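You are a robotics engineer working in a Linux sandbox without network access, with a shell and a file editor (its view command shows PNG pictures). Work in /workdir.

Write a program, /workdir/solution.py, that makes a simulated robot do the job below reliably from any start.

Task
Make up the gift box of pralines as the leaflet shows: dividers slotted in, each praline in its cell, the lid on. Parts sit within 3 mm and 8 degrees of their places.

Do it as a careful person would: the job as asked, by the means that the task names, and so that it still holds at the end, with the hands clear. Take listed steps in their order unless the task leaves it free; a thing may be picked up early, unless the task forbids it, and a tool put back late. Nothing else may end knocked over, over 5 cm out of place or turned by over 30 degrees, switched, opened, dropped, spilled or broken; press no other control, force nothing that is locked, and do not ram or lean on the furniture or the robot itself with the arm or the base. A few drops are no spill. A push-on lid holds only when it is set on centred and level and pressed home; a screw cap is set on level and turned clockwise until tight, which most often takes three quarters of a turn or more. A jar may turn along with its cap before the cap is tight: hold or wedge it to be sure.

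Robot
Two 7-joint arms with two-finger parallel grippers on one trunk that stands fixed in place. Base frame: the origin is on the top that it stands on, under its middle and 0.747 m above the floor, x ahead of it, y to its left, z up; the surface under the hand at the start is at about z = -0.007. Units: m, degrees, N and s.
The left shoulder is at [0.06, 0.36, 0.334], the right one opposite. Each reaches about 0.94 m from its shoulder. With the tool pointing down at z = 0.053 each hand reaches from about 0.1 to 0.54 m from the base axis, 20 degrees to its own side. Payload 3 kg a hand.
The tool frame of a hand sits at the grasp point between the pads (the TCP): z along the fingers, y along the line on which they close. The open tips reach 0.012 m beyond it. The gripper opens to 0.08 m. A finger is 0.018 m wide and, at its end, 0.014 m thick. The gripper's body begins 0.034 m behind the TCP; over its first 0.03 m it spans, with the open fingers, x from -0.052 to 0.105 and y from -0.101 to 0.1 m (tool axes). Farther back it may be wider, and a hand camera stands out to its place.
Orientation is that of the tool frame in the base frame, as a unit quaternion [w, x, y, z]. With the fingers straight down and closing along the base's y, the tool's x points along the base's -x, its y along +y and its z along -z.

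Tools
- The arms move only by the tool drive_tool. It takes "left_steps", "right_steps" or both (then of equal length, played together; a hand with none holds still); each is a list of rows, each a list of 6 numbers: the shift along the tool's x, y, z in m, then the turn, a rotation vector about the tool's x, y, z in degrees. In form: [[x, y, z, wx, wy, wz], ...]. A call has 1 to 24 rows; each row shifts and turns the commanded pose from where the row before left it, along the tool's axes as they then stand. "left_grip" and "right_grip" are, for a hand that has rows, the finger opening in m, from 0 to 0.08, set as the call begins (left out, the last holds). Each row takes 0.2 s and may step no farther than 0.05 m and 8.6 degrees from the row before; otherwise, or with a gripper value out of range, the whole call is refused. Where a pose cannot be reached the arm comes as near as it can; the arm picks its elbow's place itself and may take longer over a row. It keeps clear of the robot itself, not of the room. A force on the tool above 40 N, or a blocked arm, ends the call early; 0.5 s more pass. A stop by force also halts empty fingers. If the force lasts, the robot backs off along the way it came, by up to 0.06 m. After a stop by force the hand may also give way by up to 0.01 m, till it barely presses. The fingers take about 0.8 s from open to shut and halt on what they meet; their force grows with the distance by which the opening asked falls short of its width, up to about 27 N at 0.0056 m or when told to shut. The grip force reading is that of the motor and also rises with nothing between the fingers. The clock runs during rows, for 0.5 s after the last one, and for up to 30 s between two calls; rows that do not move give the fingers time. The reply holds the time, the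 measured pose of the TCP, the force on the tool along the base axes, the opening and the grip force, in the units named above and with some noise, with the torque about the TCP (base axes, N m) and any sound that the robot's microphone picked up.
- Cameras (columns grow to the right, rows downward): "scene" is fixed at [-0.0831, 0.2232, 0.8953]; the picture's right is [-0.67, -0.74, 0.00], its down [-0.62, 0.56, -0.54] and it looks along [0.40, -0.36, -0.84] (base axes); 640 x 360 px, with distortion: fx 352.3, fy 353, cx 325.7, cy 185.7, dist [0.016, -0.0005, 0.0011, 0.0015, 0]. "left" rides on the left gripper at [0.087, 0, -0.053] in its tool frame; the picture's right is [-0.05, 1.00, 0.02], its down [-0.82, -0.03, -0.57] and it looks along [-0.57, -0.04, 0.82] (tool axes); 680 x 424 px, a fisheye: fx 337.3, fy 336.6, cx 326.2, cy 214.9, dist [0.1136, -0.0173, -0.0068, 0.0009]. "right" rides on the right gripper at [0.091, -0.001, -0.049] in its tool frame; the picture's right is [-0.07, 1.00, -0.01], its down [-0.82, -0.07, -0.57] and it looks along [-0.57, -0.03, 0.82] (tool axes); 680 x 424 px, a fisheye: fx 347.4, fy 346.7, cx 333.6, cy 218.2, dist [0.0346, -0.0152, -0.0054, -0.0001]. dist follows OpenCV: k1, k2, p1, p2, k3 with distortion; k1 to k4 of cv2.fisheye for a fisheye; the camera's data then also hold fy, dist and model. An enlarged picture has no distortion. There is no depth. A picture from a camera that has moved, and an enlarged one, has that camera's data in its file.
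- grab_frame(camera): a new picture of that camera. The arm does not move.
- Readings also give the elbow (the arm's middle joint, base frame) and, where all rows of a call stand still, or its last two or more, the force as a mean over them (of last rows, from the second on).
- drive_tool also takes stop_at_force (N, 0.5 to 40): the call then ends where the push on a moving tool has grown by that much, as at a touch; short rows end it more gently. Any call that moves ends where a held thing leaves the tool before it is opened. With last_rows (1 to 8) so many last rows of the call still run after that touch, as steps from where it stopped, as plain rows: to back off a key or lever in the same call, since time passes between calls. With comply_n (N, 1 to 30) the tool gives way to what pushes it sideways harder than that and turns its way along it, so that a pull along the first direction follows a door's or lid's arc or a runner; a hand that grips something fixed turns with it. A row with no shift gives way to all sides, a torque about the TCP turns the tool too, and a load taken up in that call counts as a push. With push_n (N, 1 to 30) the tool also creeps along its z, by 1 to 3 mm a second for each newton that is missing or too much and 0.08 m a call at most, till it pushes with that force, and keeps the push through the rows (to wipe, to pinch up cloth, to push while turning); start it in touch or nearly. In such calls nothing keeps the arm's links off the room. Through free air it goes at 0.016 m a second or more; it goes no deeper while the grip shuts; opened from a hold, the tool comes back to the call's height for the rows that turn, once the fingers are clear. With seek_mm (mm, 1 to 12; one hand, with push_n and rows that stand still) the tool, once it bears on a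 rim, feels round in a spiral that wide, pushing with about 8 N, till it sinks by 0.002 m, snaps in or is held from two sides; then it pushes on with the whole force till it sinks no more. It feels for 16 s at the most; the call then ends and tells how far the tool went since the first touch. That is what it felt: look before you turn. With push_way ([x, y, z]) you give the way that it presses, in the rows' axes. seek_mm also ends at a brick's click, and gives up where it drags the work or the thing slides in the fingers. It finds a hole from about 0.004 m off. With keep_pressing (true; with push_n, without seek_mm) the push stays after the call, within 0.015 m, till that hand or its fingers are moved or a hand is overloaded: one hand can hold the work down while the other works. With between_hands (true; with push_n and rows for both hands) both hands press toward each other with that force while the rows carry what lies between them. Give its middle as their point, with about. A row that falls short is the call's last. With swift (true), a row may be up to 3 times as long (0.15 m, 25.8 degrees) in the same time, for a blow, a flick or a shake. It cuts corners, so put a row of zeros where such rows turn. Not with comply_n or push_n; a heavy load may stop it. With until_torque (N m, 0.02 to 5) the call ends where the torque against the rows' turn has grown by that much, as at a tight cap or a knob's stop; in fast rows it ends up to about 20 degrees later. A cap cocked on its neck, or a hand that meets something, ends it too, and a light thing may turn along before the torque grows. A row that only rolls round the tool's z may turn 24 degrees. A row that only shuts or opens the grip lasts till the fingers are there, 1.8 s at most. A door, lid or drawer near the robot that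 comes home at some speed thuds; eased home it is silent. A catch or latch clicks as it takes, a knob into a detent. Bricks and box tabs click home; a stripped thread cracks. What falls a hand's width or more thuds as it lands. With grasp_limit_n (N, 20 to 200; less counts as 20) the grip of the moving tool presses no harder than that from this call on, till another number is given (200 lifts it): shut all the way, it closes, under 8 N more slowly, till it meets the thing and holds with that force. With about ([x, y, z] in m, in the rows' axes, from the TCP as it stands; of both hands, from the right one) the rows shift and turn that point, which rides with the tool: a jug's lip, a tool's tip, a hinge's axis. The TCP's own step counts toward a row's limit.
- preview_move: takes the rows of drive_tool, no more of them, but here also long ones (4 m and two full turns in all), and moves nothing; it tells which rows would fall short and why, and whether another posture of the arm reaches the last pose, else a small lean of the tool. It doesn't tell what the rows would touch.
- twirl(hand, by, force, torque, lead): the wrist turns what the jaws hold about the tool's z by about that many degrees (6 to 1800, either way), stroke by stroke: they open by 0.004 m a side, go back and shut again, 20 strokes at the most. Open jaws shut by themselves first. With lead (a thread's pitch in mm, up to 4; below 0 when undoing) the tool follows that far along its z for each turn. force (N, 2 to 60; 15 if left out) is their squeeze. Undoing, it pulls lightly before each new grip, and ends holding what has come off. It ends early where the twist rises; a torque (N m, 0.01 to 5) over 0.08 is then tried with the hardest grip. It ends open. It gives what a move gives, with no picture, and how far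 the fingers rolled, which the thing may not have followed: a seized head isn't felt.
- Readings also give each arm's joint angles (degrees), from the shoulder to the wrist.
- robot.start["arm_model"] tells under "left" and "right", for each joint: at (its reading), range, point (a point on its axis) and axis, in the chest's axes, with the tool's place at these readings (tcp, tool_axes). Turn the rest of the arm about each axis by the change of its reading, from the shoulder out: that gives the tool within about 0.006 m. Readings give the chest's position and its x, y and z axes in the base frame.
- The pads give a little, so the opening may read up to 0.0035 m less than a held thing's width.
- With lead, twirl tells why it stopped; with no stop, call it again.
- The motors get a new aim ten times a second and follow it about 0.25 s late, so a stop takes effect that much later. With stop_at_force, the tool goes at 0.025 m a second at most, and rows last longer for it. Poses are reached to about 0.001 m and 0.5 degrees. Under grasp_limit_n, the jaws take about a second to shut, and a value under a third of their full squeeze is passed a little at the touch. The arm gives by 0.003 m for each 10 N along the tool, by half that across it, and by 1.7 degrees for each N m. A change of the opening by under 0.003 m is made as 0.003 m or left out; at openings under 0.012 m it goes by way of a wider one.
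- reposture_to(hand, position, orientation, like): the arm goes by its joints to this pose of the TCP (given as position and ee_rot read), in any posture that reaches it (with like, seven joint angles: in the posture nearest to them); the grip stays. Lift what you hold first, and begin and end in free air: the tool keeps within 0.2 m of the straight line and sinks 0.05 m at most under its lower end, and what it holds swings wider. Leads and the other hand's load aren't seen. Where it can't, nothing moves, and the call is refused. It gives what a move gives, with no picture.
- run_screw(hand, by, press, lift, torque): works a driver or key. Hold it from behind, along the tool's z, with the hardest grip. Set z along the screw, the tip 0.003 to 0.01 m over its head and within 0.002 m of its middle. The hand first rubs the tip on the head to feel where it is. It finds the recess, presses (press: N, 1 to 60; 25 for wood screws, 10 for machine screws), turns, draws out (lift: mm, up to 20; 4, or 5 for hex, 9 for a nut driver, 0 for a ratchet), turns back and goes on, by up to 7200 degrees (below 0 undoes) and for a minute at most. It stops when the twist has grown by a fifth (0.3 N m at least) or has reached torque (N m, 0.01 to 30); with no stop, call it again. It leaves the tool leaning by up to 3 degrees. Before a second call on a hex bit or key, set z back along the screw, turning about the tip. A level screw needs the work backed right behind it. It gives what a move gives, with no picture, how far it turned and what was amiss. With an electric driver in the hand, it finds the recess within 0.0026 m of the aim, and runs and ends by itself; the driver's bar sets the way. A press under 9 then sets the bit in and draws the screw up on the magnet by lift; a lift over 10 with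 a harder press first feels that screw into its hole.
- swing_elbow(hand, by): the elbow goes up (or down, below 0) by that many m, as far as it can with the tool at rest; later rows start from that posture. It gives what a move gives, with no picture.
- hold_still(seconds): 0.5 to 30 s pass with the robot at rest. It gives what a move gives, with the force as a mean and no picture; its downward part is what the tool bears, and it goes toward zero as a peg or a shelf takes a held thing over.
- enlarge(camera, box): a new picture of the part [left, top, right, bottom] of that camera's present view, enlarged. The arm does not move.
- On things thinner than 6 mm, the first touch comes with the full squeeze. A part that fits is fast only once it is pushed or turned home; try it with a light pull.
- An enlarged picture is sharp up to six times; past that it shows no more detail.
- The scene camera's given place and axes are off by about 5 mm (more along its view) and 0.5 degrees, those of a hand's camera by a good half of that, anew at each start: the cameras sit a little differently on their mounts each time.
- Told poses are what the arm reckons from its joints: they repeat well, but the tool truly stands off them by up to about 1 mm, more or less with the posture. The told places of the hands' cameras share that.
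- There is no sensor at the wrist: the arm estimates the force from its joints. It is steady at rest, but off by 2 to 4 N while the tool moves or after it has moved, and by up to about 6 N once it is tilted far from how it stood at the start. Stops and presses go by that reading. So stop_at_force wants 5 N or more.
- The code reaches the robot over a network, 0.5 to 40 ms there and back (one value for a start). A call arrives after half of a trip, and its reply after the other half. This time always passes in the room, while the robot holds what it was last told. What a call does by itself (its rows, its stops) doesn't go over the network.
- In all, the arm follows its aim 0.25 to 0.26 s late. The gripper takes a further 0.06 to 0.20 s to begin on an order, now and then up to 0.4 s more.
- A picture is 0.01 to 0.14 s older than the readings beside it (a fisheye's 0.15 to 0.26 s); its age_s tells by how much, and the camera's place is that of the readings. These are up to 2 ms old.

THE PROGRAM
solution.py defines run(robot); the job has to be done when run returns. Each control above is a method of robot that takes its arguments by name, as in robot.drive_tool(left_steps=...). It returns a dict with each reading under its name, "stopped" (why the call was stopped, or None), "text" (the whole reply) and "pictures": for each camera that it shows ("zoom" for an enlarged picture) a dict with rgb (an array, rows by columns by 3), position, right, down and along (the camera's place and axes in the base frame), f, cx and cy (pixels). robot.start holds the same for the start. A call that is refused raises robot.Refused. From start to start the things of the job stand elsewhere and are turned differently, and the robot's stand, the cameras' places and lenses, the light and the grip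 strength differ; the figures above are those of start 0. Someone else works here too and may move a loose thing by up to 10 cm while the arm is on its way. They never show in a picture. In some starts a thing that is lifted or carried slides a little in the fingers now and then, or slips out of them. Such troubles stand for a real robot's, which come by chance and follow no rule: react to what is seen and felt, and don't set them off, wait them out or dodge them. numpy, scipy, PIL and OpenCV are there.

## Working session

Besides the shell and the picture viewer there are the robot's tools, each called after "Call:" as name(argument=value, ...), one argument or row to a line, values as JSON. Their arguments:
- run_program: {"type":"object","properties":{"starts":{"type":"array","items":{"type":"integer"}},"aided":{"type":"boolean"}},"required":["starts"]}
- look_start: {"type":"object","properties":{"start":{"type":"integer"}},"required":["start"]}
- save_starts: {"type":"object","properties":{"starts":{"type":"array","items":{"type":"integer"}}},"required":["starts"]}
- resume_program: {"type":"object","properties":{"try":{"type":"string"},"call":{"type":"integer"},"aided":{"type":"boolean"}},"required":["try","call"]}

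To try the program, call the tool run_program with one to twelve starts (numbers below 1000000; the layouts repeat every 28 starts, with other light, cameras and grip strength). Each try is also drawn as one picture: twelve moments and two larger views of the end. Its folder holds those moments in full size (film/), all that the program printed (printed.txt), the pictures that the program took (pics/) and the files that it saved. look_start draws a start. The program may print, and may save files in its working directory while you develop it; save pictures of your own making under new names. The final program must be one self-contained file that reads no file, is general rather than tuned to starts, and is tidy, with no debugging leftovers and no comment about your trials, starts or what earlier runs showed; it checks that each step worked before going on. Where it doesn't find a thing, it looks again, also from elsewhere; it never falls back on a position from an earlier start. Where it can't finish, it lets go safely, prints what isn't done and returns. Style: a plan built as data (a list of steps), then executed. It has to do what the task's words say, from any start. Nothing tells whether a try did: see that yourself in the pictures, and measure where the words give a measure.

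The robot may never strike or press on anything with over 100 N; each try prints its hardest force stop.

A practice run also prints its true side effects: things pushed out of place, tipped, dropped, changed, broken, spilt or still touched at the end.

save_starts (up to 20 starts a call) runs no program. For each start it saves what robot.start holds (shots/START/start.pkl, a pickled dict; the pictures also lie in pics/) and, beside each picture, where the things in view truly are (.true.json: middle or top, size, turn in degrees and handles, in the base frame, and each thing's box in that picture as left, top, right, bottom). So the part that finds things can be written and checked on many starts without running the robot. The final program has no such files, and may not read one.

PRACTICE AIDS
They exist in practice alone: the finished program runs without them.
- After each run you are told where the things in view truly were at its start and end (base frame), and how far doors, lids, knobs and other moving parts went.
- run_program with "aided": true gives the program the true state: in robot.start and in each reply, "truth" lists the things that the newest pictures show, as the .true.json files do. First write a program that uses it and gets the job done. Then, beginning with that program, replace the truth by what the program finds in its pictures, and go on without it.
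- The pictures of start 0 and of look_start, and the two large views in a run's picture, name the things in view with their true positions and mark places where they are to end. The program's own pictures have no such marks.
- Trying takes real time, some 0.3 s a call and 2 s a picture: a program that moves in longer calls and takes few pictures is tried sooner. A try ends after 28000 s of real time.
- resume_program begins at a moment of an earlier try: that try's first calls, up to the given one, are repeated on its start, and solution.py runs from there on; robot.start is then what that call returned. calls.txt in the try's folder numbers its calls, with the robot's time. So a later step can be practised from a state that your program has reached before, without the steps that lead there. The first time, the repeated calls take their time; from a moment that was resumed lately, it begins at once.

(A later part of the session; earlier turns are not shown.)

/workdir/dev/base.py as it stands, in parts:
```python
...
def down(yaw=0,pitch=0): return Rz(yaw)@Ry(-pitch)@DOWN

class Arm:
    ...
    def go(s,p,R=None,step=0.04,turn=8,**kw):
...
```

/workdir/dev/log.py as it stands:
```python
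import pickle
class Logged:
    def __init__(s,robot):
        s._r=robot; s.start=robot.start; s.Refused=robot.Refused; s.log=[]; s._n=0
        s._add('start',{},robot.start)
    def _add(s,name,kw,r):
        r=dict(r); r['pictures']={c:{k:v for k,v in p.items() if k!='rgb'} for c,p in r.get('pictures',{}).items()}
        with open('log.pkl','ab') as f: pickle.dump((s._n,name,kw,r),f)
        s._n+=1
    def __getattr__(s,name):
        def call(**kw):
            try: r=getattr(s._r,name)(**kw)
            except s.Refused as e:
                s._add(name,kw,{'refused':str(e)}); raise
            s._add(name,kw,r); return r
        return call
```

View /workdir/v/a.png

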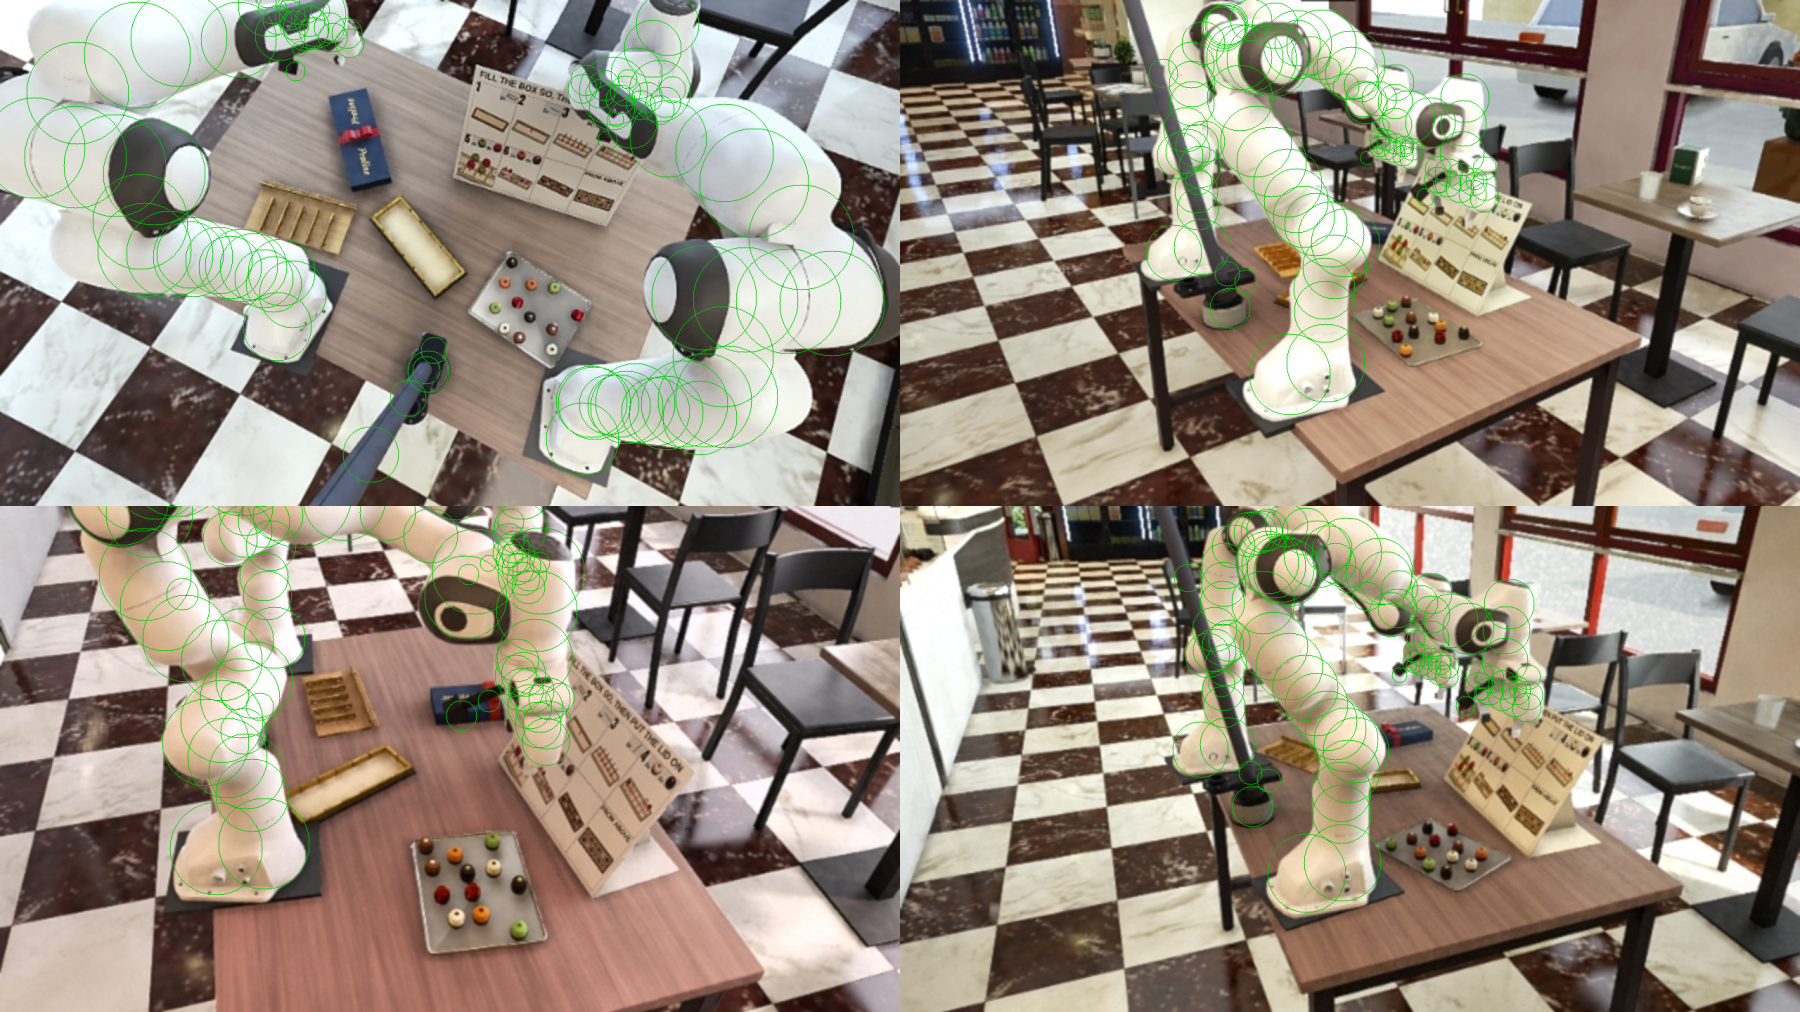

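```bash
cd /workdir; cat dev/base.py dev/kin.py dev/log.py > solution.py; cat >> solution.py <<'EOF'
def fproj(p,X):
    c=(np.array(X,float)-p['position'])@np.array([p['right'],p['down'],p['along']]).T
    uv,_=cv2.fisheye.projectPoints(c.reshape(-1,1,3),np.zeros(3),np.zeros(3),np.array([[p['f'],0,p['cx']],[0,p['fy'],p['cy']],[0,0,1]]),np.array(p['dist']))
    return uv[0,0],np.linalg.norm(c)
def zoomat(robot,cam,p,X,r):
    (u,v),d=fproj(p,X); h=p['f']*r/d
    b=[max(0,u-h),max(0,v-h),min(680,u+h),min(424,v+h)]
    try: robot.enlarge(camera=cam,box=[int(x) for x in b])
    except robot.Refused as e: print('refused',e,b)
def run(robot):
    robot=Logged(robot)
    L=Arm(robot,'left'); Rr=Arm(robot,'right')
    T=robot.start['truth']
    box=[t for t in T if t['name']=='long praline box'][0]
    dv=np.mean([t['centre'] for t in T if 'divider' in t['name']],0)
    pr=np.mean([t['centre'] for t in T if t['name'].endswith('praline')],0)
    for A in (L,Rr): A.go([A.p[0],A.p[1],0.37])
    L.go([0.40,0.36,0.39],down(0,-32)); 
    Rr.go([0.38,-0.36,0.39],down(0,-32))
    p=robot.grab_frame(camera='left')['pictures']['left']; zoomat(robot,'left',p,dv,0.16)
    robot.enlarge(camera='left',box=[130,200,550,424])
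    p=robot.grab_frame(camera='right')['pictures']['right']; zoomat(robot,'right',p,pr,0.17)
    robot.enlarge(camera='right',box=[130,200,550,424])
    robot.grab_frame(camera='scene')
    L.go([0.45,0.12,0.39],down(0,-22))
    p=robot.grab_frame(camera='left')['pictures']['left']; zoomat(robot,'left',p,box['centre'],0.16)
    L.go([0.45,0.3,0.39])
    Rr.go([0.38,-0.18,0.39],down(0,-3))
    p=robot.grab_frame(camera='right')['pictures']['right']
    robot.enlarge(camera='right',box=[130,100,550,424])
    print(robot.preview_move(right_steps=[[0,0,0.3,0,0,0],[0.2,-0.1,0,0,0,0]]))
EOF
```

```text
(no output)
```

Call:
run_program(
  starts=[112,113,114,115,116,117,118,119,120,121],
  aided=true,
)

```text
start 112: the program ran to its end; ended at 12 s after 19 calls; force stops 0; side effects: none; picture: runs/006_start112/film.png
truly, at the start (base frame, m): long praline box middle [0.217, -0.178, 0.001], turned -150.0 degrees; long gold divider middle [0.267, 0.133, 0.007], turned -82.0 degrees; short gold divider middle [0.183, 0.201, 0.007], turned -82.0 degrees; short gold divider middle [0.188, 0.161, 0.007], turned -82.0 degrees; short gold divider middle [0.194, 0.122, 0.007], turned -82.0 degrees; short gold divider middle [0.199, 0.083, 0.007], turned -82.0 degrees; short gold divider middle [0.205, 0.044, 0.007], turned -82.0 degrees; dark praline middle [0.411, -0.453, 0.01], turned -1.0 degrees; white praline middle [0.374, -0.546, 0.01], turned 64.0 degrees; cherry praline middle [0.411, -0.495, 0.01], turned 139.0 degrees; pistachio praline middle [0.47, -0.386, 0.01], turned -80.0 degrees; milk praline middle [0.348, -0.377, 0.01], turned -44.0 degrees; orange praline middle [0.396, -0.41, 0.01], turned 72.0 degrees; dark praline middle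 [0.493, -0.492, 0.01], turned -128.0 degrees; white praline middle [0.458, -0.45, 0.01], turned 145.0 degrees; cherry praline middle [0.359, -0.493, 0.01], turned 165.0 degrees
truly, at the end (base frame, m): long praline box middle [0.217, -0.178, 0.001], turned -150.0 degrees; long gold divider middle [0.267, 0.133, 0.007], turned -82.0 degrees; short gold divider middle [0.183, 0.201, 0.007], turned -82.0 degrees; short gold divider middle [0.188, 0.161, 0.007], turned -82.0 degrees; short gold divider middle [0.194, 0.122, 0.007], turned -82.0 degrees; short gold divider middle [0.199, 0.083, 0.007], turned -82.0 degrees; short gold divider middle [0.205, 0.044, 0.007], turned -82.0 degrees; dark praline middle [0.411, -0.453, 0.01], turned -1.0 degrees; white praline middle [0.374, -0.546, 0.01], turned 64.0 degrees; cherry praline middle [0.411, -0.495, 0.01], turned 139.0 degrees; pistachio praline middle [0.47, -0.386, 0.01], turned -80.0 degrees; milk praline middle [0.348, -0.377, 0.01], turned -44.0 degrees; orange praline middle [0.396, -0.41, 0.01], turned 72.0 degrees; dark praline middle [0.493, -0.492, 0.01], turned -128.0 degrees; white praline middle [0.458, -0.45, 0.01], turned 145.0 degrees; cherry praline middle [0.359, -0.493, 0.01], turned 165.0 degrees
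d (1 is at the shoulder); short by 0.118 m and 0.0 degrees; no clear posture reaches the last pose from here)', 'truth': [{'name': 'long praline box', 'centre': [0.217, -0.178, 0.001], 'size': [0.272, 0.106, 0.018], 'yaw': -150.0, 'tilt': 0, 'foot_top_z': [-0.007, 0.01]}, {'name': 'long gold divider', 'centre': [0.267, 0.133, 0.007], 'size': [0.256, 0.003, 0.014], 'yaw': -82.0, 'tilt': 0, 'foot_top_z': [0.0, 0.014]}, {'name': 'short gold divider', 'centre': [0.183, 0.201, 0.007], 'size': [0.003, 0.09, 0.014], 'yaw': -82.0, 'tilt': 0, 'foot_top_z': [0.0, 0.014]}, {'name': 'short gold divider', 'centre': [0.188, 0.161, 0.007], 'size': [0.003, 0.09, 0.014], 'yaw': -82.0, 'tilt': 0, 'foot_top_z': [0.0, 0.014]}, {'name': 'short gold divider', 'centre': [0.194, 0.122, 0.007], 'size': [0.003, 0.09, 0.014], 'yaw': -82.0, 'tilt': 0, 'foot_top_z': [0.0, 0.014]}, {'name': 'short gold divider', 'centre': [0.199, 0.083, 0.007], 'size': [0.003, 0.09, 0.014], 'yaw': -82.0, 'tilt': 0, 'foot_top_z': [0.0, 0.014]}, {'name': 'short gold divider', 'centre': [0.205, 0.044, 0.007], 'size': [0.003, 0.09, 0.014], 'yaw': -82.0, 'tilt': 0, 'foot_top_z': [0.0, 0.014]}, {'name': 'dark praline', 'centre': [0.411, -0.453, 0.01], 'size': [0.029, 0.029, 0.027], 'yaw': -1.0, 'tilt': 0, 'foot_top_z': [-0.003, 0.024]}, {'name': 'white praline', 'centre': [0.374, -0.546, 0.01], 'size': [0.029, 0.029, 0.027], 'yaw': 64.0, 'tilt': 0, 'foot_top_z': [-0.003, 0.024]}, {'name': 'cherry praline', 'centre': [0.411, -0.495, 0.01], 'size': [0.029, 0.029, 0.027], 'yaw': 139.0, 'tilt': 0, 'foot_top_z': [-0.003, 0.024]}, {'name': 'pistachio praline', 'centre': [0.47, -0.386, 0.01], 'size': [0.029, 0.029, 0.027], 'yaw': -80.0, 'tilt': 0, 'foot_top_z': [-0.003, 0.024]}, {'name': 'milk praline', 'centre': [0.348, -0.377,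 0.01], 'size': [0.029, 0.029, 0.027], 'yaw': -44.0, 'tilt': 0, 'foot_top_z': [-0.003, 0.024]}, {'name': 'orange praline', 'centre': [0.396, -0.41, 0.01], 'size': [0.029, 0.029, 0.027], 'yaw': 72.0, 'tilt': 0, 'foot_top_z': [-0.003, 0.024]}, {'name': 'dark praline', 'centre': [0.493, -0.492, 0.01], 'size': [0.029, 0.029, 0.027], 'yaw': -128.0, 'tilt': 0, 'foot_top_z': [-0.003, 0.024]}, {'name': 'white praline', 'centre': [0.458, -0.45, 0.01], 'size': [0.029, 0.029, 0.027], 'yaw': 145.0, 'tilt': 0, 'foot_top_z': [-0.003, 0.024]}, {'name': 'cherry praline', 'centre': [0.359, -0.493, 0.01], 'size': [0.029, 0.029, 0.027], 'yaw': 165.0, 'tilt': 0, 'foot_top_z': [-0.003, 0.024]}], 'pictures': {}}

start 113: the program ran to its end; ended at 12 s after 19 calls; force stops 0; side effects: none; picture: runs/006_start113/film.png
truly, at the start (base frame, m): long praline box middle [0.322, 0.211, 0.007], turned -14.0 degrees; long gold divider middle [0.369, 0.438, 0.013], turned -117.0 degrees; short gold divider middle [0.34, 0.537, 0.013], turned -117.0 degrees; short gold divider middle [0.323, 0.504, 0.013], turned -117.0 degrees; short gold divider middle [0.306, 0.47, 0.013], turned -117.0 degrees; short gold divider middle [0.289, 0.437, 0.013], turned -117.0 degrees; short gold divider middle [0.272, 0.403, 0.013], turned -117.0 degrees; dark praline middle [0.156, -0.102, 0.016], turned 83.0 degrees; cherry praline middle [0.295, -0.208, 0.016], turned -122.0 degrees; pistachio praline middle [0.161, -0.164, 0.016], turned -88.0 degrees; milk praline middle [0.208, -0.146, 0.016], turned -120.0 degrees; orange praline middle [0.296, -0.072, 0.016], turned 118.0 degrees; white praline middle [0.241, -0.098, 0.016], turned 61.0 degrees; cherry praline middle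 [0.236, -0.039, 0.016], turned 101.0 degrees; pistachio praline middle [0.296, -0.121, 0.016], turned 116.0 degrees; milk praline middle [0.256, -0.184, 0.016], turned -172.0 degrees
truly, at the end (base frame, m): long praline box middle [0.322, 0.211, 0.007], turned -14.0 degrees; long gold divider middle [0.369, 0.438, 0.013], turned -117.0 degrees; short gold divider middle [0.34, 0.537, 0.013], turned -117.0 degrees; short gold divider middle [0.323, 0.504, 0.013], turned -117.0 degrees; short gold divider middle [0.306, 0.47, 0.013], turned -117.0 degrees; short gold divider middle [0.289, 0.437, 0.013], turned -117.0 degrees; short gold divider middle [0.272, 0.403, 0.013], turned -117.0 degrees; dark praline middle [0.156, -0.102, 0.016], turned 83.0 degrees; white praline middle [0.134, -0.193, 0.016], turned 57.0 degrees; cherry praline middle [0.295, -0.208, 0.016], turned -122.0 degrees; pistachio praline middle [0.161, -0.164, 0.016], turned -88.0 degrees; milk praline middle [0.208, -0.146, 0.016], turned -120.0 degrees; orange praline middle [0.296, -0.072, 0.016], turned 118.0 degrees; dark praline middle [0.199, -0.191, 0.016], turned -96.0 degrees; white praline middle [0.241, -0.098, 0.016], turned 61.0 degrees; cherry praline middle [0.236, -0.039, 0.016], turned 101.0 degrees
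ulder); short by 0.119 m and 0.0 degrees; no clear posture reaches the last pose from here)', 'truth': [{'name': 'long praline box', 'centre': [0.322, 0.211, 0.007], 'size': [0.258, 0.101, 0.017], 'yaw': -14.0, 'tilt': 0, 'foot_top_z': [-0.001, 0.016]}, {'name': 'long gold divider', 'centre': [0.369, 0.438, 0.013], 'size': [0.243, 0.003, 0.013], 'yaw': -117.0, 'tilt': 0, 'foot_top_z': [0.006, 0.02]}, {'name': 'short gold divider', 'centre': [0.34, 0.537, 0.013], 'size': [0.003, 0.085, 0.013], 'yaw': -117.0, 'tilt': 0, 'foot_top_z': [0.006, 0.02]}, {'name': 'short gold divider', 'centre': [0.323, 0.504, 0.013], 'size': [0.003, 0.085, 0.013], 'yaw': -117.0, 'tilt': 0, 'foot_top_z': [0.006, 0.02]}, {'name': 'short gold divider', 'centre': [0.306, 0.47, 0.013], 'size': [0.003, 0.085, 0.013], 'yaw': -117.0, 'tilt': 0, 'foot_top_z': [0.006, 0.02]}, {'name': 'short gold divider', 'centre': [0.289, 0.437, 0.013], 'size': [0.003, 0.085, 0.013], 'yaw': -117.0, 'tilt': 0, 'foot_top_z': [0.006, 0.02]}, {'name': 'short gold divider', 'centre': [0.272, 0.403, 0.013], 'size': [0.003, 0.085, 0.013], 'yaw': -117.0, 'tilt': 0, 'foot_top_z': [0.006, 0.02]}, {'name': 'dark praline', 'centre': [0.156, -0.102, 0.016], 'size': [0.027, 0.027, 0.025], 'yaw': 83.0, 'tilt': 0, 'foot_top_z': [0.003, 0.028]}, {'name': 'white praline', 'centre': [0.134, -0.193, 0.016], 'size': [0.027, 0.027, 0.025], 'yaw': 57.0, 'tilt': 0, 'foot_top_z': [0.003, 0.028]}, {'name': 'cherry praline', 'centre': [0.295, -0.208, 0.016], 'size': [0.027, 0.027, 0.025], 'yaw': -122.0, 'tilt': 0, 'foot_top_z': [0.003, 0.028]}, {'name': 'pistachio praline', 'centre': [0.161, -0.164, 0.016], 'size': [0.027, 0.027, 0.025], 'yaw': -88.0, 'tilt': 0, 'foot_top_z': [0.003, 0.028]}, {'name': 'milk praline', 'centre': [0.208, -0.146, 0.016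], 'size': [0.027, 0.027, 0.025], 'yaw': -120.0, 'tilt': 0, 'foot_top_z': [0.003, 0.028]}, {'name': 'orange praline', 'centre': [0.296, -0.072, 0.016], 'size': [0.027, 0.027, 0.025], 'yaw': 118.0, 'tilt': 0, 'foot_top_z': [0.003, 0.028]}, {'name': 'dark praline', 'centre': [0.199, -0.191, 0.016], 'size': [0.027, 0.027, 0.025], 'yaw': -96.0, 'tilt': 0, 'foot_top_z': [0.003, 0.028]}, {'name': 'white praline', 'centre': [0.241, -0.098, 0.016], 'size': [0.027, 0.027, 0.025], 'yaw': 61.0, 'tilt': 0, 'foot_top_z': [0.003, 0.028]}, {'name': 'cherry praline', 'centre': [0.236, -0.039, 0.016], 'size': [0.027, 0.027, 0.025], 'yaw': 101.0, 'tilt': 0, 'foot_top_z': [0.003, 0.028]}], 'pictures': {}}

start 114: the program ran to its end; ended at 12 s after 19 calls; force stops 0; side effects: none; picture: runs/006_start114/film.png
truly, at the start (base frame, m): long praline box middle [0.284, 0.081, -0.001], turned -164.0 degrees; long gold divider middle [0.324, 0.408, 0.005], turned -135.0 degrees; short gold divider middle [0.328, 0.512, 0.005], turned -135.0 degrees; short gold divider middle [0.301, 0.485, 0.005], turned -135.0 degrees; short gold divider middle [0.274, 0.458, 0.005], turned -135.0 degrees; short gold divider middle [0.248, 0.432, 0.005], turned -135.0 degrees; short gold divider middle [0.221, 0.405, 0.005], turned -135.0 degrees; dark praline middle [0.163, -0.106, 0.007], turned 110.0 degrees; white praline middle [0.282, -0.228, 0.007], turned -154.0 degrees; cherry praline middle [0.144, -0.141, 0.007], turned -87.0 degrees; pistachio praline middle [0.286, -0.134, 0.007], turned -104.0 degrees; milk praline middle [0.228, -0.254, 0.007], turned -133.0 degrees; orange praline middle [0.228, -0.202, 0.007], turned 58.0 degrees; dark praline middle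 [0.224, -0.15, 0.007], turned -31.0 degrees; white praline middle [0.213, -0.081, 0.007], turned -150.0 degrees; pistachio praline middle [0.152, -0.193, 0.007], turned 98.0 degrees
truly, at the end (base frame, m): long praline box middle [0.284, 0.081, -0.001], turned -164.0 degrees; long gold divider middle [0.324, 0.408, 0.005], turned -135.0 degrees; short gold divider middle [0.328, 0.512, 0.005], turned -135.0 degrees; short gold divider middle [0.301, 0.485, 0.005], turned -135.0 degrees; short gold divider middle [0.274, 0.458, 0.005], turned -135.0 degrees; short gold divider middle [0.248, 0.432, 0.005], turned -135.0 degrees; short gold divider middle [0.221, 0.405, 0.005], turned -135.0 degrees; dark praline middle [0.163, -0.106, 0.007], turned 110.0 degrees; white praline middle [0.282, -0.228, 0.007], turned -154.0 degrees; cherry praline middle [0.144, -0.141, 0.007], turned -87.0 degrees; pistachio praline middle [0.286, -0.134, 0.007], turned -104.0 degrees; milk praline middle [0.228, -0.254, 0.007], turned -133.0 degrees; orange praline middle [0.228, -0.202, 0.007], turned 58.0 degrees; dark praline middle [0.224, -0.15, 0.007], turned -31.0 degrees; white praline middle [0.213, -0.081, 0.007], turned -150.0 degrees; cherry praline middle [0.169, -0.237, 0.007], turned -6.0 degrees
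.118 m and 0.0 degrees; no clear posture reaches the last pose from here)', 'truth': [{'name': 'long praline box', 'centre': [0.284, 0.081, -0.001], 'size': [0.259, 0.101, 0.017], 'yaw': -164.0, 'tilt': 0, 'foot_top_z': [-0.009, 0.007]}, {'name': 'long gold divider', 'centre': [0.324, 0.408, 0.005], 'size': [0.244, 0.003, 0.013], 'yaw': -135.0, 'tilt': 0, 'foot_top_z': [-0.002, 0.011]}, {'name': 'short gold divider', 'centre': [0.328, 0.512, 0.005], 'size': [0.003, 0.086, 0.013], 'yaw': -135.0, 'tilt': 0, 'foot_top_z': [-0.002, 0.011]}, {'name': 'short gold divider', 'centre': [0.301, 0.485, 0.005], 'size': [0.003, 0.086, 0.013], 'yaw': -135.0, 'tilt': 0, 'foot_top_z': [-0.002, 0.011]}, {'name': 'short gold divider', 'centre': [0.274, 0.458, 0.005], 'size': [0.003, 0.086, 0.013], 'yaw': -135.0, 'tilt': 0, 'foot_top_z': [-0.002, 0.011]}, {'name': 'short gold divider', 'centre': [0.248, 0.432, 0.005], 'size': [0.003, 0.086, 0.013], 'yaw': -135.0, 'tilt': 0, 'foot_top_z': [-0.002, 0.011]}, {'name': 'short gold divider', 'centre': [0.221, 0.405, 0.005], 'size': [0.003, 0.086, 0.013], 'yaw': -135.0, 'tilt': 0, 'foot_top_z': [-0.002, 0.011]}, {'name': 'dark praline', 'centre': [0.163, -0.106, 0.007], 'size': [0.028, 0.028, 0.025], 'yaw': 110.0, 'tilt': 0, 'foot_top_z': [-0.006, 0.02]}, {'name': 'white praline', 'centre': [0.282, -0.228, 0.007], 'size': [0.028, 0.028, 0.025], 'yaw': -154.0, 'tilt': 0, 'foot_top_z': [-0.006, 0.02]}, {'name': 'cherry praline', 'centre': [0.144, -0.141, 0.007], 'size': [0.028, 0.028, 0.025], 'yaw': -87.0, 'tilt': 0, 'foot_top_z': [-0.006, 0.02]}, {'name': 'pistachio praline', 'centre': [0.286, -0.134, 0.007], 'size': [0.028, 0.028, 0.025], 'yaw': -104.0, 'tilt': 0, 'foot_top_z': [-0.006, 0.02]}, {'name': 'milk praline', 'centre': [0.228, -0.254, 0.007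], 'size': [0.028, 0.028, 0.025], 'yaw': -133.0, 'tilt': 0, 'foot_top_z': [-0.006, 0.02]}, {'name': 'orange praline', 'centre': [0.228, -0.202, 0.007], 'size': [0.028, 0.028, 0.025], 'yaw': 58.0, 'tilt': 0, 'foot_top_z': [-0.006, 0.02]}, {'name': 'dark praline', 'centre': [0.224, -0.15, 0.007], 'size': [0.028, 0.028, 0.025], 'yaw': -31.0, 'tilt': 0, 'foot_top_z': [-0.006, 0.02]}, {'name': 'white praline', 'centre': [0.213, -0.081, 0.007], 'size': [0.028, 0.028, 0.025], 'yaw': -150.0, 'tilt': 0, 'foot_top_z': [-0.006, 0.02]}, {'name': 'cherry praline', 'centre': [0.169, -0.237, 0.007], 'size': [0.028, 0.028, 0.025], 'yaw': -6.0, 'tilt': 0, 'foot_top_z': [-0.006, 0.02]}], 'pictures': {}}

start 115: the program ran to its end; ended at 12 s after 19 calls; force stops 0; side effects: none; picture: runs/006_start115/film.png
truly, at the start (base frame, m): long praline box middle [0.264, -0.167, 0.002], turned 92.0 degrees; long gold divider middle [0.227, 0.182, 0.008], turned -74.0 degrees; short gold divider middle [0.134, 0.237, 0.008], turned -74.0 degrees; short gold divider middle [0.145, 0.199, 0.008], turned -74.0 degrees; short gold divider middle [0.156, 0.161, 0.008], turned -74.0 degrees; short gold divider middle [0.167, 0.123, 0.008], turned -74.0 degrees; short gold divider middle [0.179, 0.085, 0.008], turned -74.0 degrees; dark praline middle [0.438, -0.534, 0.01], turned 77.0 degrees; white praline middle [0.38, -0.411, 0.01], turned 16.0 degrees; cherry praline middle [0.373, -0.509, 0.01], turned 168.0 degrees; pistachio praline middle [0.323, -0.446, 0.01], turned -180.0 degrees; milk praline middle [0.432, -0.376, 0.01], turned 89.0 degrees; orange praline middle [0.388, -0.368, 0.01], turned -101.0 degrees; dark praline middle [0.394, -0.558,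 0.01], turned -66.0 degrees; white praline middle [0.459, -0.457, 0.01], turned -95.0 degrees; cherry praline middle [0.338, -0.383, 0.01], turned 134.0 degrees
truly, at the end (base frame, m): long praline box middle [0.264, -0.167, 0.002], turned 92.0 degrees; long gold divider middle [0.227, 0.182, 0.008], turned -74.0 degrees; short gold divider middle [0.134, 0.237, 0.008], turned -74.0 degrees; short gold divider middle [0.145, 0.199, 0.008], turned -74.0 degrees; short gold divider middle [0.156, 0.161, 0.008], turned -74.0 degrees; short gold divider middle [0.167, 0.123, 0.008], turned -74.0 degrees; short gold divider middle [0.179, 0.085, 0.008], turned -74.0 degrees; dark praline middle [0.438, -0.534, 0.01], turned 77.0 degrees; white praline middle [0.38, -0.411, 0.01], turned 16.0 degrees; cherry praline middle [0.373, -0.509, 0.01], turned 168.0 degrees; pistachio praline middle [0.323, -0.446, 0.01], turned -180.0 degrees; milk praline middle [0.432, -0.376, 0.01], turned 89.0 degrees; orange praline middle [0.388, -0.368, 0.01], turned -101.0 degrees; dark praline middle [0.394, -0.558, 0.01], turned -66.0 degrees; white praline middle [0.459, -0.457, 0.01], turned -95.0 degrees; cherry praline middle [0.338, -0.383, 0.01], turned 134.0 degrees
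 shoulder); short by 0.119 m and 0.0 degrees; no clear posture reaches the last pose from here)', 'truth': [{'name': 'long praline box', 'centre': [0.264, -0.167, 0.002], 'size': [0.272, 0.106, 0.018], 'yaw': 92.0, 'tilt': 0, 'foot_top_z': [-0.007, 0.011]}, {'name': 'long gold divider', 'centre': [0.227, 0.182, 0.008], 'size': [0.256, 0.003, 0.014], 'yaw': -74.0, 'tilt': 0, 'foot_top_z': [0.001, 0.015]}, {'name': 'short gold divider', 'centre': [0.134, 0.237, 0.008], 'size': [0.003, 0.09, 0.014], 'yaw': -74.0, 'tilt': 0, 'foot_top_z': [0.001, 0.015]}, {'name': 'short gold divider', 'centre': [0.145, 0.199, 0.008], 'size': [0.003, 0.09, 0.014], 'yaw': -74.0, 'tilt': 0, 'foot_top_z': [0.001, 0.015]}, {'name': 'short gold divider', 'centre': [0.156, 0.161, 0.008], 'size': [0.003, 0.09, 0.014], 'yaw': -74.0, 'tilt': 0, 'foot_top_z': [0.001, 0.015]}, {'name': 'short gold divider', 'centre': [0.167, 0.123, 0.008], 'size': [0.003, 0.09, 0.014], 'yaw': -74.0, 'tilt': 0, 'foot_top_z': [0.001, 0.015]}, {'name': 'short gold divider', 'centre': [0.179, 0.085, 0.008], 'size': [0.003, 0.09, 0.014], 'yaw': -74.0, 'tilt': 0, 'foot_top_z': [0.001, 0.015]}, {'name': 'dark praline', 'centre': [0.438, -0.534, 0.01], 'size': [0.029, 0.029, 0.027], 'yaw': 77.0, 'tilt': 0, 'foot_top_z': [-0.003, 0.023]}, {'name': 'white praline', 'centre': [0.38, -0.411, 0.01], 'size': [0.029, 0.029, 0.027], 'yaw': 16.0, 'tilt': 0, 'foot_top_z': [-0.003, 0.023]}, {'name': 'cherry praline', 'centre': [0.373, -0.509, 0.01], 'size': [0.029, 0.029, 0.027], 'yaw': 168.0, 'tilt': 0, 'foot_top_z': [-0.003, 0.023]}, {'name': 'pistachio praline', 'centre': [0.323, -0.446, 0.01], 'size': [0.029, 0.029, 0.027], 'yaw': -180.0, 'tilt': 0, 'foot_top_z': [-0.003, 0.023]}, {'name': 'milk praline', 'centre': [0.432, -0.376, 0.01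], 'size': [0.029, 0.029, 0.027], 'yaw': 89.0, 'tilt': 0, 'foot_top_z': [-0.003, 0.023]}, {'name': 'orange praline', 'centre': [0.388, -0.368, 0.01], 'size': [0.029, 0.029, 0.027], 'yaw': -101.0, 'tilt': 0, 'foot_top_z': [-0.003, 0.023]}, {'name': 'dark praline', 'centre': [0.394, -0.558, 0.01], 'size': [0.029, 0.029, 0.027], 'yaw': -66.0, 'tilt': 0, 'foot_top_z': [-0.003, 0.023]}, {'name': 'white praline', 'centre': [0.459, -0.457, 0.01], 'size': [0.029, 0.029, 0.027], 'yaw': -95.0, 'tilt': 0, 'foot_top_z': [-0.003, 0.023]}, {'name': 'cherry praline', 'centre': [0.338, -0.383, 0.01], 'size': [0.029, 0.029, 0.027], 'yaw': 134.0, 'tilt': 0, 'foot_top_z': [-0.003, 0.023]}], 'pictures': {}}

start 116: the program ran to its end; ended at 13 s after 19 calls; force stops 0; side effects: none; picture: runs/006_start116/film.png
truly, at the start (base frame, m): long praline box middle [0.279, 0.125, 0.008], turned -122.0 degrees; long gold divider middle [0.309, 0.434, 0.014], turned -87.0 degrees; short gold divider middle [0.231, 0.51, 0.014], turned -87.0 degrees; short gold divider middle [0.233, 0.47, 0.014], turned -87.0 degrees; short gold divider middle [0.235, 0.43, 0.014], turned -87.0 degrees; short gold divider middle [0.237, 0.391, 0.014], turned -87.0 degrees; short gold divider middle [0.239, 0.351, 0.014], turned -87.0 degrees; dark praline middle [0.311, -0.113, 0.017], turned -60.0 degrees; white praline middle [0.149, -0.143, 0.017], turned -121.0 degrees; cherry praline middle [0.219, -0.154, 0.017], turned 119.0 degrees; pistachio praline middle [0.282, -0.228, 0.017], turned 172.0 degrees; milk praline middle [0.185, -0.25, 0.017], turned -67.0 degrees; orange praline middle [0.272, -0.173, 0.017], turned 15.0 degrees; dark praline middle [0.195, -0.192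, 0.017], turned 65.0 degrees; white praline middle [0.138, -0.26, 0.017], turned -72.0 degrees; cherry praline middle [0.237, -0.298, 0.017], turned 141.0 degrees
truly, at the end (base frame, m): long praline box middle [0.279, 0.125, 0.008], turned -122.0 degrees; long gold divider middle [0.309, 0.434, 0.014], turned -87.0 degrees; short gold divider middle [0.231, 0.51, 0.014], turned -87.0 degrees; short gold divider middle [0.233, 0.47, 0.014], turned -87.0 degrees; short gold divider middle [0.235, 0.43, 0.014], turned -87.0 degrees; short gold divider middle [0.237, 0.391, 0.014], turned -87.0 degrees; short gold divider middle [0.239, 0.351, 0.014], turned -87.0 degrees; dark praline middle [0.311, -0.113, 0.017], turned -60.0 degrees; white praline middle [0.149, -0.143, 0.017], turned -121.0 degrees; cherry praline middle [0.219, -0.154, 0.017], turned 119.0 degrees; pistachio praline middle [0.282, -0.228, 0.017], turned 172.0 degrees; milk praline middle [0.185, -0.25, 0.017], turned -67.0 degrees; orange praline middle [0.272, -0.173, 0.017], turned 15.0 degrees; dark praline middle [0.195, -0.192, 0.017], turned 65.0 degrees; white praline middle [0.138, -0.26, 0.017], turned -72.0 degrees; cherry praline middle [0.237, -0.298, 0.017], turned 141.0 degrees
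(1 is at the shoulder); short by 0.119 m and 0.0 degrees; no clear posture reaches the last pose from here)', 'truth': [{'name': 'long praline box', 'centre': [0.279, 0.125, 0.008], 'size': [0.273, 0.106, 0.018], 'yaw': -122.0, 'tilt': 0, 'foot_top_z': [-0.001, 0.017]}, {'name': 'long gold divider', 'centre': [0.309, 0.434, 0.014], 'size': [0.256, 0.003, 0.014], 'yaw': -87.0, 'tilt': 0, 'foot_top_z': [0.007, 0.021]}, {'name': 'short gold divider', 'centre': [0.231, 0.51, 0.014], 'size': [0.003, 0.09, 0.014], 'yaw': -87.0, 'tilt': 0, 'foot_top_z': [0.007, 0.021]}, {'name': 'short gold divider', 'centre': [0.233, 0.47, 0.014], 'size': [0.003, 0.09, 0.014], 'yaw': -87.0, 'tilt': 0, 'foot_top_z': [0.007, 0.021]}, {'name': 'short gold divider', 'centre': [0.235, 0.43, 0.014], 'size': [0.003, 0.09, 0.014], 'yaw': -87.0, 'tilt': 0, 'foot_top_z': [0.007, 0.021]}, {'name': 'short gold divider', 'centre': [0.237, 0.391, 0.014], 'size': [0.003, 0.09, 0.014], 'yaw': -87.0, 'tilt': 0, 'foot_top_z': [0.007, 0.021]}, {'name': 'short gold divider', 'centre': [0.239, 0.351, 0.014], 'size': [0.003, 0.09, 0.014], 'yaw': -87.0, 'tilt': 0, 'foot_top_z': [0.007, 0.021]}, {'name': 'dark praline', 'centre': [0.311, -0.113, 0.017], 'size': [0.029, 0.029, 0.027], 'yaw': -60.0, 'tilt': 0, 'foot_top_z': [0.004, 0.03]}, {'name': 'white praline', 'centre': [0.149, -0.143, 0.017], 'size': [0.029, 0.029, 0.027], 'yaw': -121.0, 'tilt': 0, 'foot_top_z': [0.004, 0.03]}, {'name': 'cherry praline', 'centre': [0.219, -0.154, 0.017], 'size': [0.029, 0.029, 0.027], 'yaw': 119.0, 'tilt': 0, 'foot_top_z': [0.004, 0.03]}, {'name': 'pistachio praline', 'centre': [0.282, -0.228, 0.017], 'size': [0.029, 0.029, 0.027], 'yaw': 172.0, 'tilt': 0, 'foot_top_z': [0.004, 0.03]}, {'name': 'milk praline', 'centre': [0.185, -0.25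, 0.017], 'size': [0.029, 0.029, 0.027], 'yaw': -67.0, 'tilt': 0, 'foot_top_z': [0.004, 0.03]}, {'name': 'orange praline', 'centre': [0.272, -0.173, 0.017], 'size': [0.029, 0.029, 0.027], 'yaw': 15.0, 'tilt': 0, 'foot_top_z': [0.004, 0.03]}, {'name': 'dark praline', 'centre': [0.195, -0.192, 0.017], 'size': [0.029, 0.029, 0.027], 'yaw': 65.0, 'tilt': 0, 'foot_top_z': [0.004, 0.03]}, {'name': 'white praline', 'centre': [0.138, -0.26, 0.017], 'size': [0.029, 0.029, 0.027], 'yaw': -72.0, 'tilt': 0, 'foot_top_z': [0.004, 0.03]}, {'name': 'cherry praline', 'centre': [0.237, -0.298, 0.017], 'size': [0.029, 0.029, 0.027], 'yaw': 141.0, 'tilt': 0, 'foot_top_z': [0.004, 0.03]}], 'pictures': {}}

start 117: the program ran to its end; ended at 13 s after 19 calls; force stops 0; side effects: none; picture: runs/006_start117/film.png
truly, at the start (base frame, m): long praline box middle [0.308, -0.118, 0.003], turned -137.0 degrees; long gold divider middle [0.233, 0.187, 0.009], turned -57.0 degrees; short gold divider middle [0.126, 0.213, 0.008], turned -57.0 degrees; short gold divider middle [0.148, 0.179, 0.008], turned -57.0 degrees; short gold divider middle [0.17, 0.146, 0.008], turned -57.0 degrees; short gold divider middle [0.192, 0.113, 0.008], turned -57.0 degrees; short gold divider middle [0.214, 0.079, 0.008], turned -57.0 degrees; dark praline middle [0.33, -0.42, 0.011], turned 135.0 degrees; white praline middle [0.418, -0.506, 0.011], turned 94.0 degrees; cherry praline middle [0.427, -0.37, 0.011], turned 163.0 degrees; pistachio praline middle [0.394, -0.296, 0.011], turned -20.0 degrees; milk praline middle [0.363, -0.5, 0.011], turned -117.0 degrees; orange praline middle [0.482, -0.361, 0.011], turned 34.0 degrees; dark praline middle [0.46, -0.307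, 0.011], turned -51.0 degrees; white praline middle [0.469, -0.469, 0.011], turned -34.0 degrees; cherry praline middle [0.402, -0.413, 0.011], turned 53.0 degrees
truly, at the end (base frame, m): long praline box middle [0.308, -0.118, 0.003], turned -137.0 degrees; long gold divider middle [0.233, 0.187, 0.009], turned -57.0 degrees; short gold divider middle [0.126, 0.213, 0.008], turned -57.0 degrees; short gold divider middle [0.148, 0.179, 0.008], turned -57.0 degrees; short gold divider middle [0.17, 0.146, 0.008], turned -57.0 degrees; short gold divider middle [0.192, 0.113, 0.008], turned -57.0 degrees; short gold divider middle [0.214, 0.079, 0.008], turned -57.0 degrees; dark praline middle [0.33, -0.42, 0.011], turned 135.0 degrees; white praline middle [0.418, -0.506, 0.011], turned 94.0 degrees; cherry praline middle [0.427, -0.37, 0.011], turned 163.0 degrees; pistachio praline middle [0.394, -0.296, 0.011], turned -20.0 degrees; milk praline middle [0.363, -0.5, 0.011], turned -117.0 degrees; orange praline middle [0.482, -0.361, 0.011], turned 34.0 degrees; dark praline middle [0.46, -0.307, 0.011], turned -51.0 degrees; white praline middle [0.469, -0.469, 0.011], turned -34.0 degrees; cherry praline middle [0.402, -0.413, 0.011], turned 53.0 degrees
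); short by 0.118 m and 0.0 degrees; no clear posture reaches the last pose from here)', 'truth': [{'name': 'long praline box', 'centre': [0.308, -0.118, 0.003], 'size': [0.274, 0.107, 0.018], 'yaw': -137.0, 'tilt': 0, 'foot_top_z': [-0.006, 0.012]}, {'name': 'long gold divider', 'centre': [0.233, 0.187, 0.009], 'size': [0.258, 0.003, 0.014], 'yaw': -57.0, 'tilt': 0, 'foot_top_z': [0.002, 0.016]}, {'name': 'short gold divider', 'centre': [0.126, 0.213, 0.008], 'size': [0.003, 0.091, 0.014], 'yaw': -57.0, 'tilt': 0, 'foot_top_z': [0.001, 0.016]}, {'name': 'short gold divider', 'centre': [0.148, 0.179, 0.008], 'size': [0.003, 0.091, 0.014], 'yaw': -57.0, 'tilt': 0, 'foot_top_z': [0.001, 0.016]}, {'name': 'short gold divider', 'centre': [0.17, 0.146, 0.008], 'size': [0.003, 0.091, 0.014], 'yaw': -57.0, 'tilt': 0, 'foot_top_z': [0.001, 0.016]}, {'name': 'short gold divider', 'centre': [0.192, 0.113, 0.008], 'size': [0.003, 0.091, 0.014], 'yaw': -57.0, 'tilt': 0, 'foot_top_z': [0.001, 0.016]}, {'name': 'short gold divider', 'centre': [0.214, 0.079, 0.008], 'size': [0.003, 0.091, 0.014], 'yaw': -57.0, 'tilt': 0, 'foot_top_z': [0.001, 0.016]}, {'name': 'dark praline', 'centre': [0.33, -0.42, 0.011], 'size': [0.029, 0.029, 0.027], 'yaw': 135.0, 'tilt': 0, 'foot_top_z': [-0.003, 0.024]}, {'name': 'white praline', 'centre': [0.418, -0.506, 0.011], 'size': [0.029, 0.029, 0.027], 'yaw': 94.0, 'tilt': 0, 'foot_top_z': [-0.003, 0.024]}, {'name': 'cherry praline', 'centre': [0.427, -0.37, 0.011], 'size': [0.029, 0.029, 0.027], 'yaw': 163.0, 'tilt': 0, 'foot_top_z': [-0.003, 0.024]}, {'name': 'pistachio praline', 'centre': [0.394, -0.296, 0.011], 'size': [0.029, 0.029, 0.027], 'yaw': -20.0, 'tilt': 0, 'foot_top_z': [-0.003, 0.024]}, {'name': 'milk praline', 'centre': [0.363, -0.5, 0.011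], 'size': [0.029, 0.029, 0.027], 'yaw': -117.0, 'tilt': 0, 'foot_top_z': [-0.003, 0.024]}, {'name': 'orange praline', 'centre': [0.482, -0.361, 0.011], 'size': [0.029, 0.029, 0.027], 'yaw': 34.0, 'tilt': 0, 'foot_top_z': [-0.003, 0.024]}, {'name': 'dark praline', 'centre': [0.46, -0.307, 0.011], 'size': [0.029, 0.029, 0.027], 'yaw': -51.0, 'tilt': 0, 'foot_top_z': [-0.003, 0.024]}, {'name': 'white praline', 'centre': [0.469, -0.469, 0.011], 'size': [0.029, 0.029, 0.027], 'yaw': -34.0, 'tilt': 0, 'foot_top_z': [-0.003, 0.024]}, {'name': 'cherry praline', 'centre': [0.402, -0.413, 0.011], 'size': [0.029, 0.029, 0.027], 'yaw': 53.0, 'tilt': 0, 'foot_top_z': [-0.003, 0.024]}], 'pictures': {}}

start 118: the program ran to its end; ended at 13 s after 19 calls; force stops 0; side effects: none; picture: runs/006_start118/film.png
truly, at the start (base frame, m): long praline box middle [0.209, -0.135, 0.0], turned 39.0 degrees; long gold divider middle [0.282, 0.173, 0.006], turned -69.0 degrees; short gold divider middle [0.187, 0.22, 0.006], turned -69.0 degrees; short gold divider middle [0.201, 0.184, 0.006], turned -69.0 degrees; short gold divider middle [0.214, 0.147, 0.006], turned -69.0 degrees; short gold divider middle [0.228, 0.111, 0.006], turned -69.0 degrees; short gold divider middle [0.242, 0.075, 0.006], turned -69.0 degrees; dark praline middle [0.219, -0.329, 0.008], turned -5.0 degrees; white praline middle [0.216, -0.489, 0.008], turned -84.0 degrees; cherry praline middle [0.273, -0.407, 0.008], turned 158.0 degrees; pistachio praline middle [0.335, -0.492, 0.008], turned 21.0 degrees; milk praline middle [0.32, -0.297, 0.008], turned -148.0 degrees; orange praline middle [0.293, -0.474, 0.008], turned -157.0 degrees; dark praline middle [0.347,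 -0.369, 0.008], turned -5.0 degrees; white praline middle [0.221, -0.428, 0.008], turned 143.0 degrees; cherry praline middle [0.221, -0.373, 0.008], turned 149.0 degrees
truly, at the end (base frame, m): long praline box middle [0.209, -0.135, 0.0], turned 39.0 degrees; long gold divider middle [0.282, 0.173, 0.006], turned -69.0 degrees; short gold divider middle [0.187, 0.22, 0.006], turned -69.0 degrees; short gold divider middle [0.201, 0.184, 0.006], turned -69.0 degrees; short gold divider middle [0.214, 0.147, 0.006], turned -69.0 degrees; short gold divider middle [0.228, 0.111, 0.006], turned -69.0 degrees; short gold divider middle [0.242, 0.075, 0.006], turned -69.0 degrees; dark praline middle [0.219, -0.329, 0.008], turned -5.0 degrees; white praline middle [0.216, -0.489, 0.008], turned -84.0 degrees; cherry praline middle [0.273, -0.407, 0.008], turned 158.0 degrees; pistachio praline middle [0.335, -0.492, 0.008], turned 21.0 degrees; milk praline middle [0.32, -0.297, 0.008], turned -148.0 degrees; orange praline middle [0.293, -0.474, 0.008], turned -157.0 degrees; dark praline middle [0.347, -0.369, 0.008], turned -5.0 degrees; white praline middle [0.221, -0.428, 0.008], turned 143.0 degrees; cherry praline middle [0.221, -0.373, 0.008], turned 149.0 degrees
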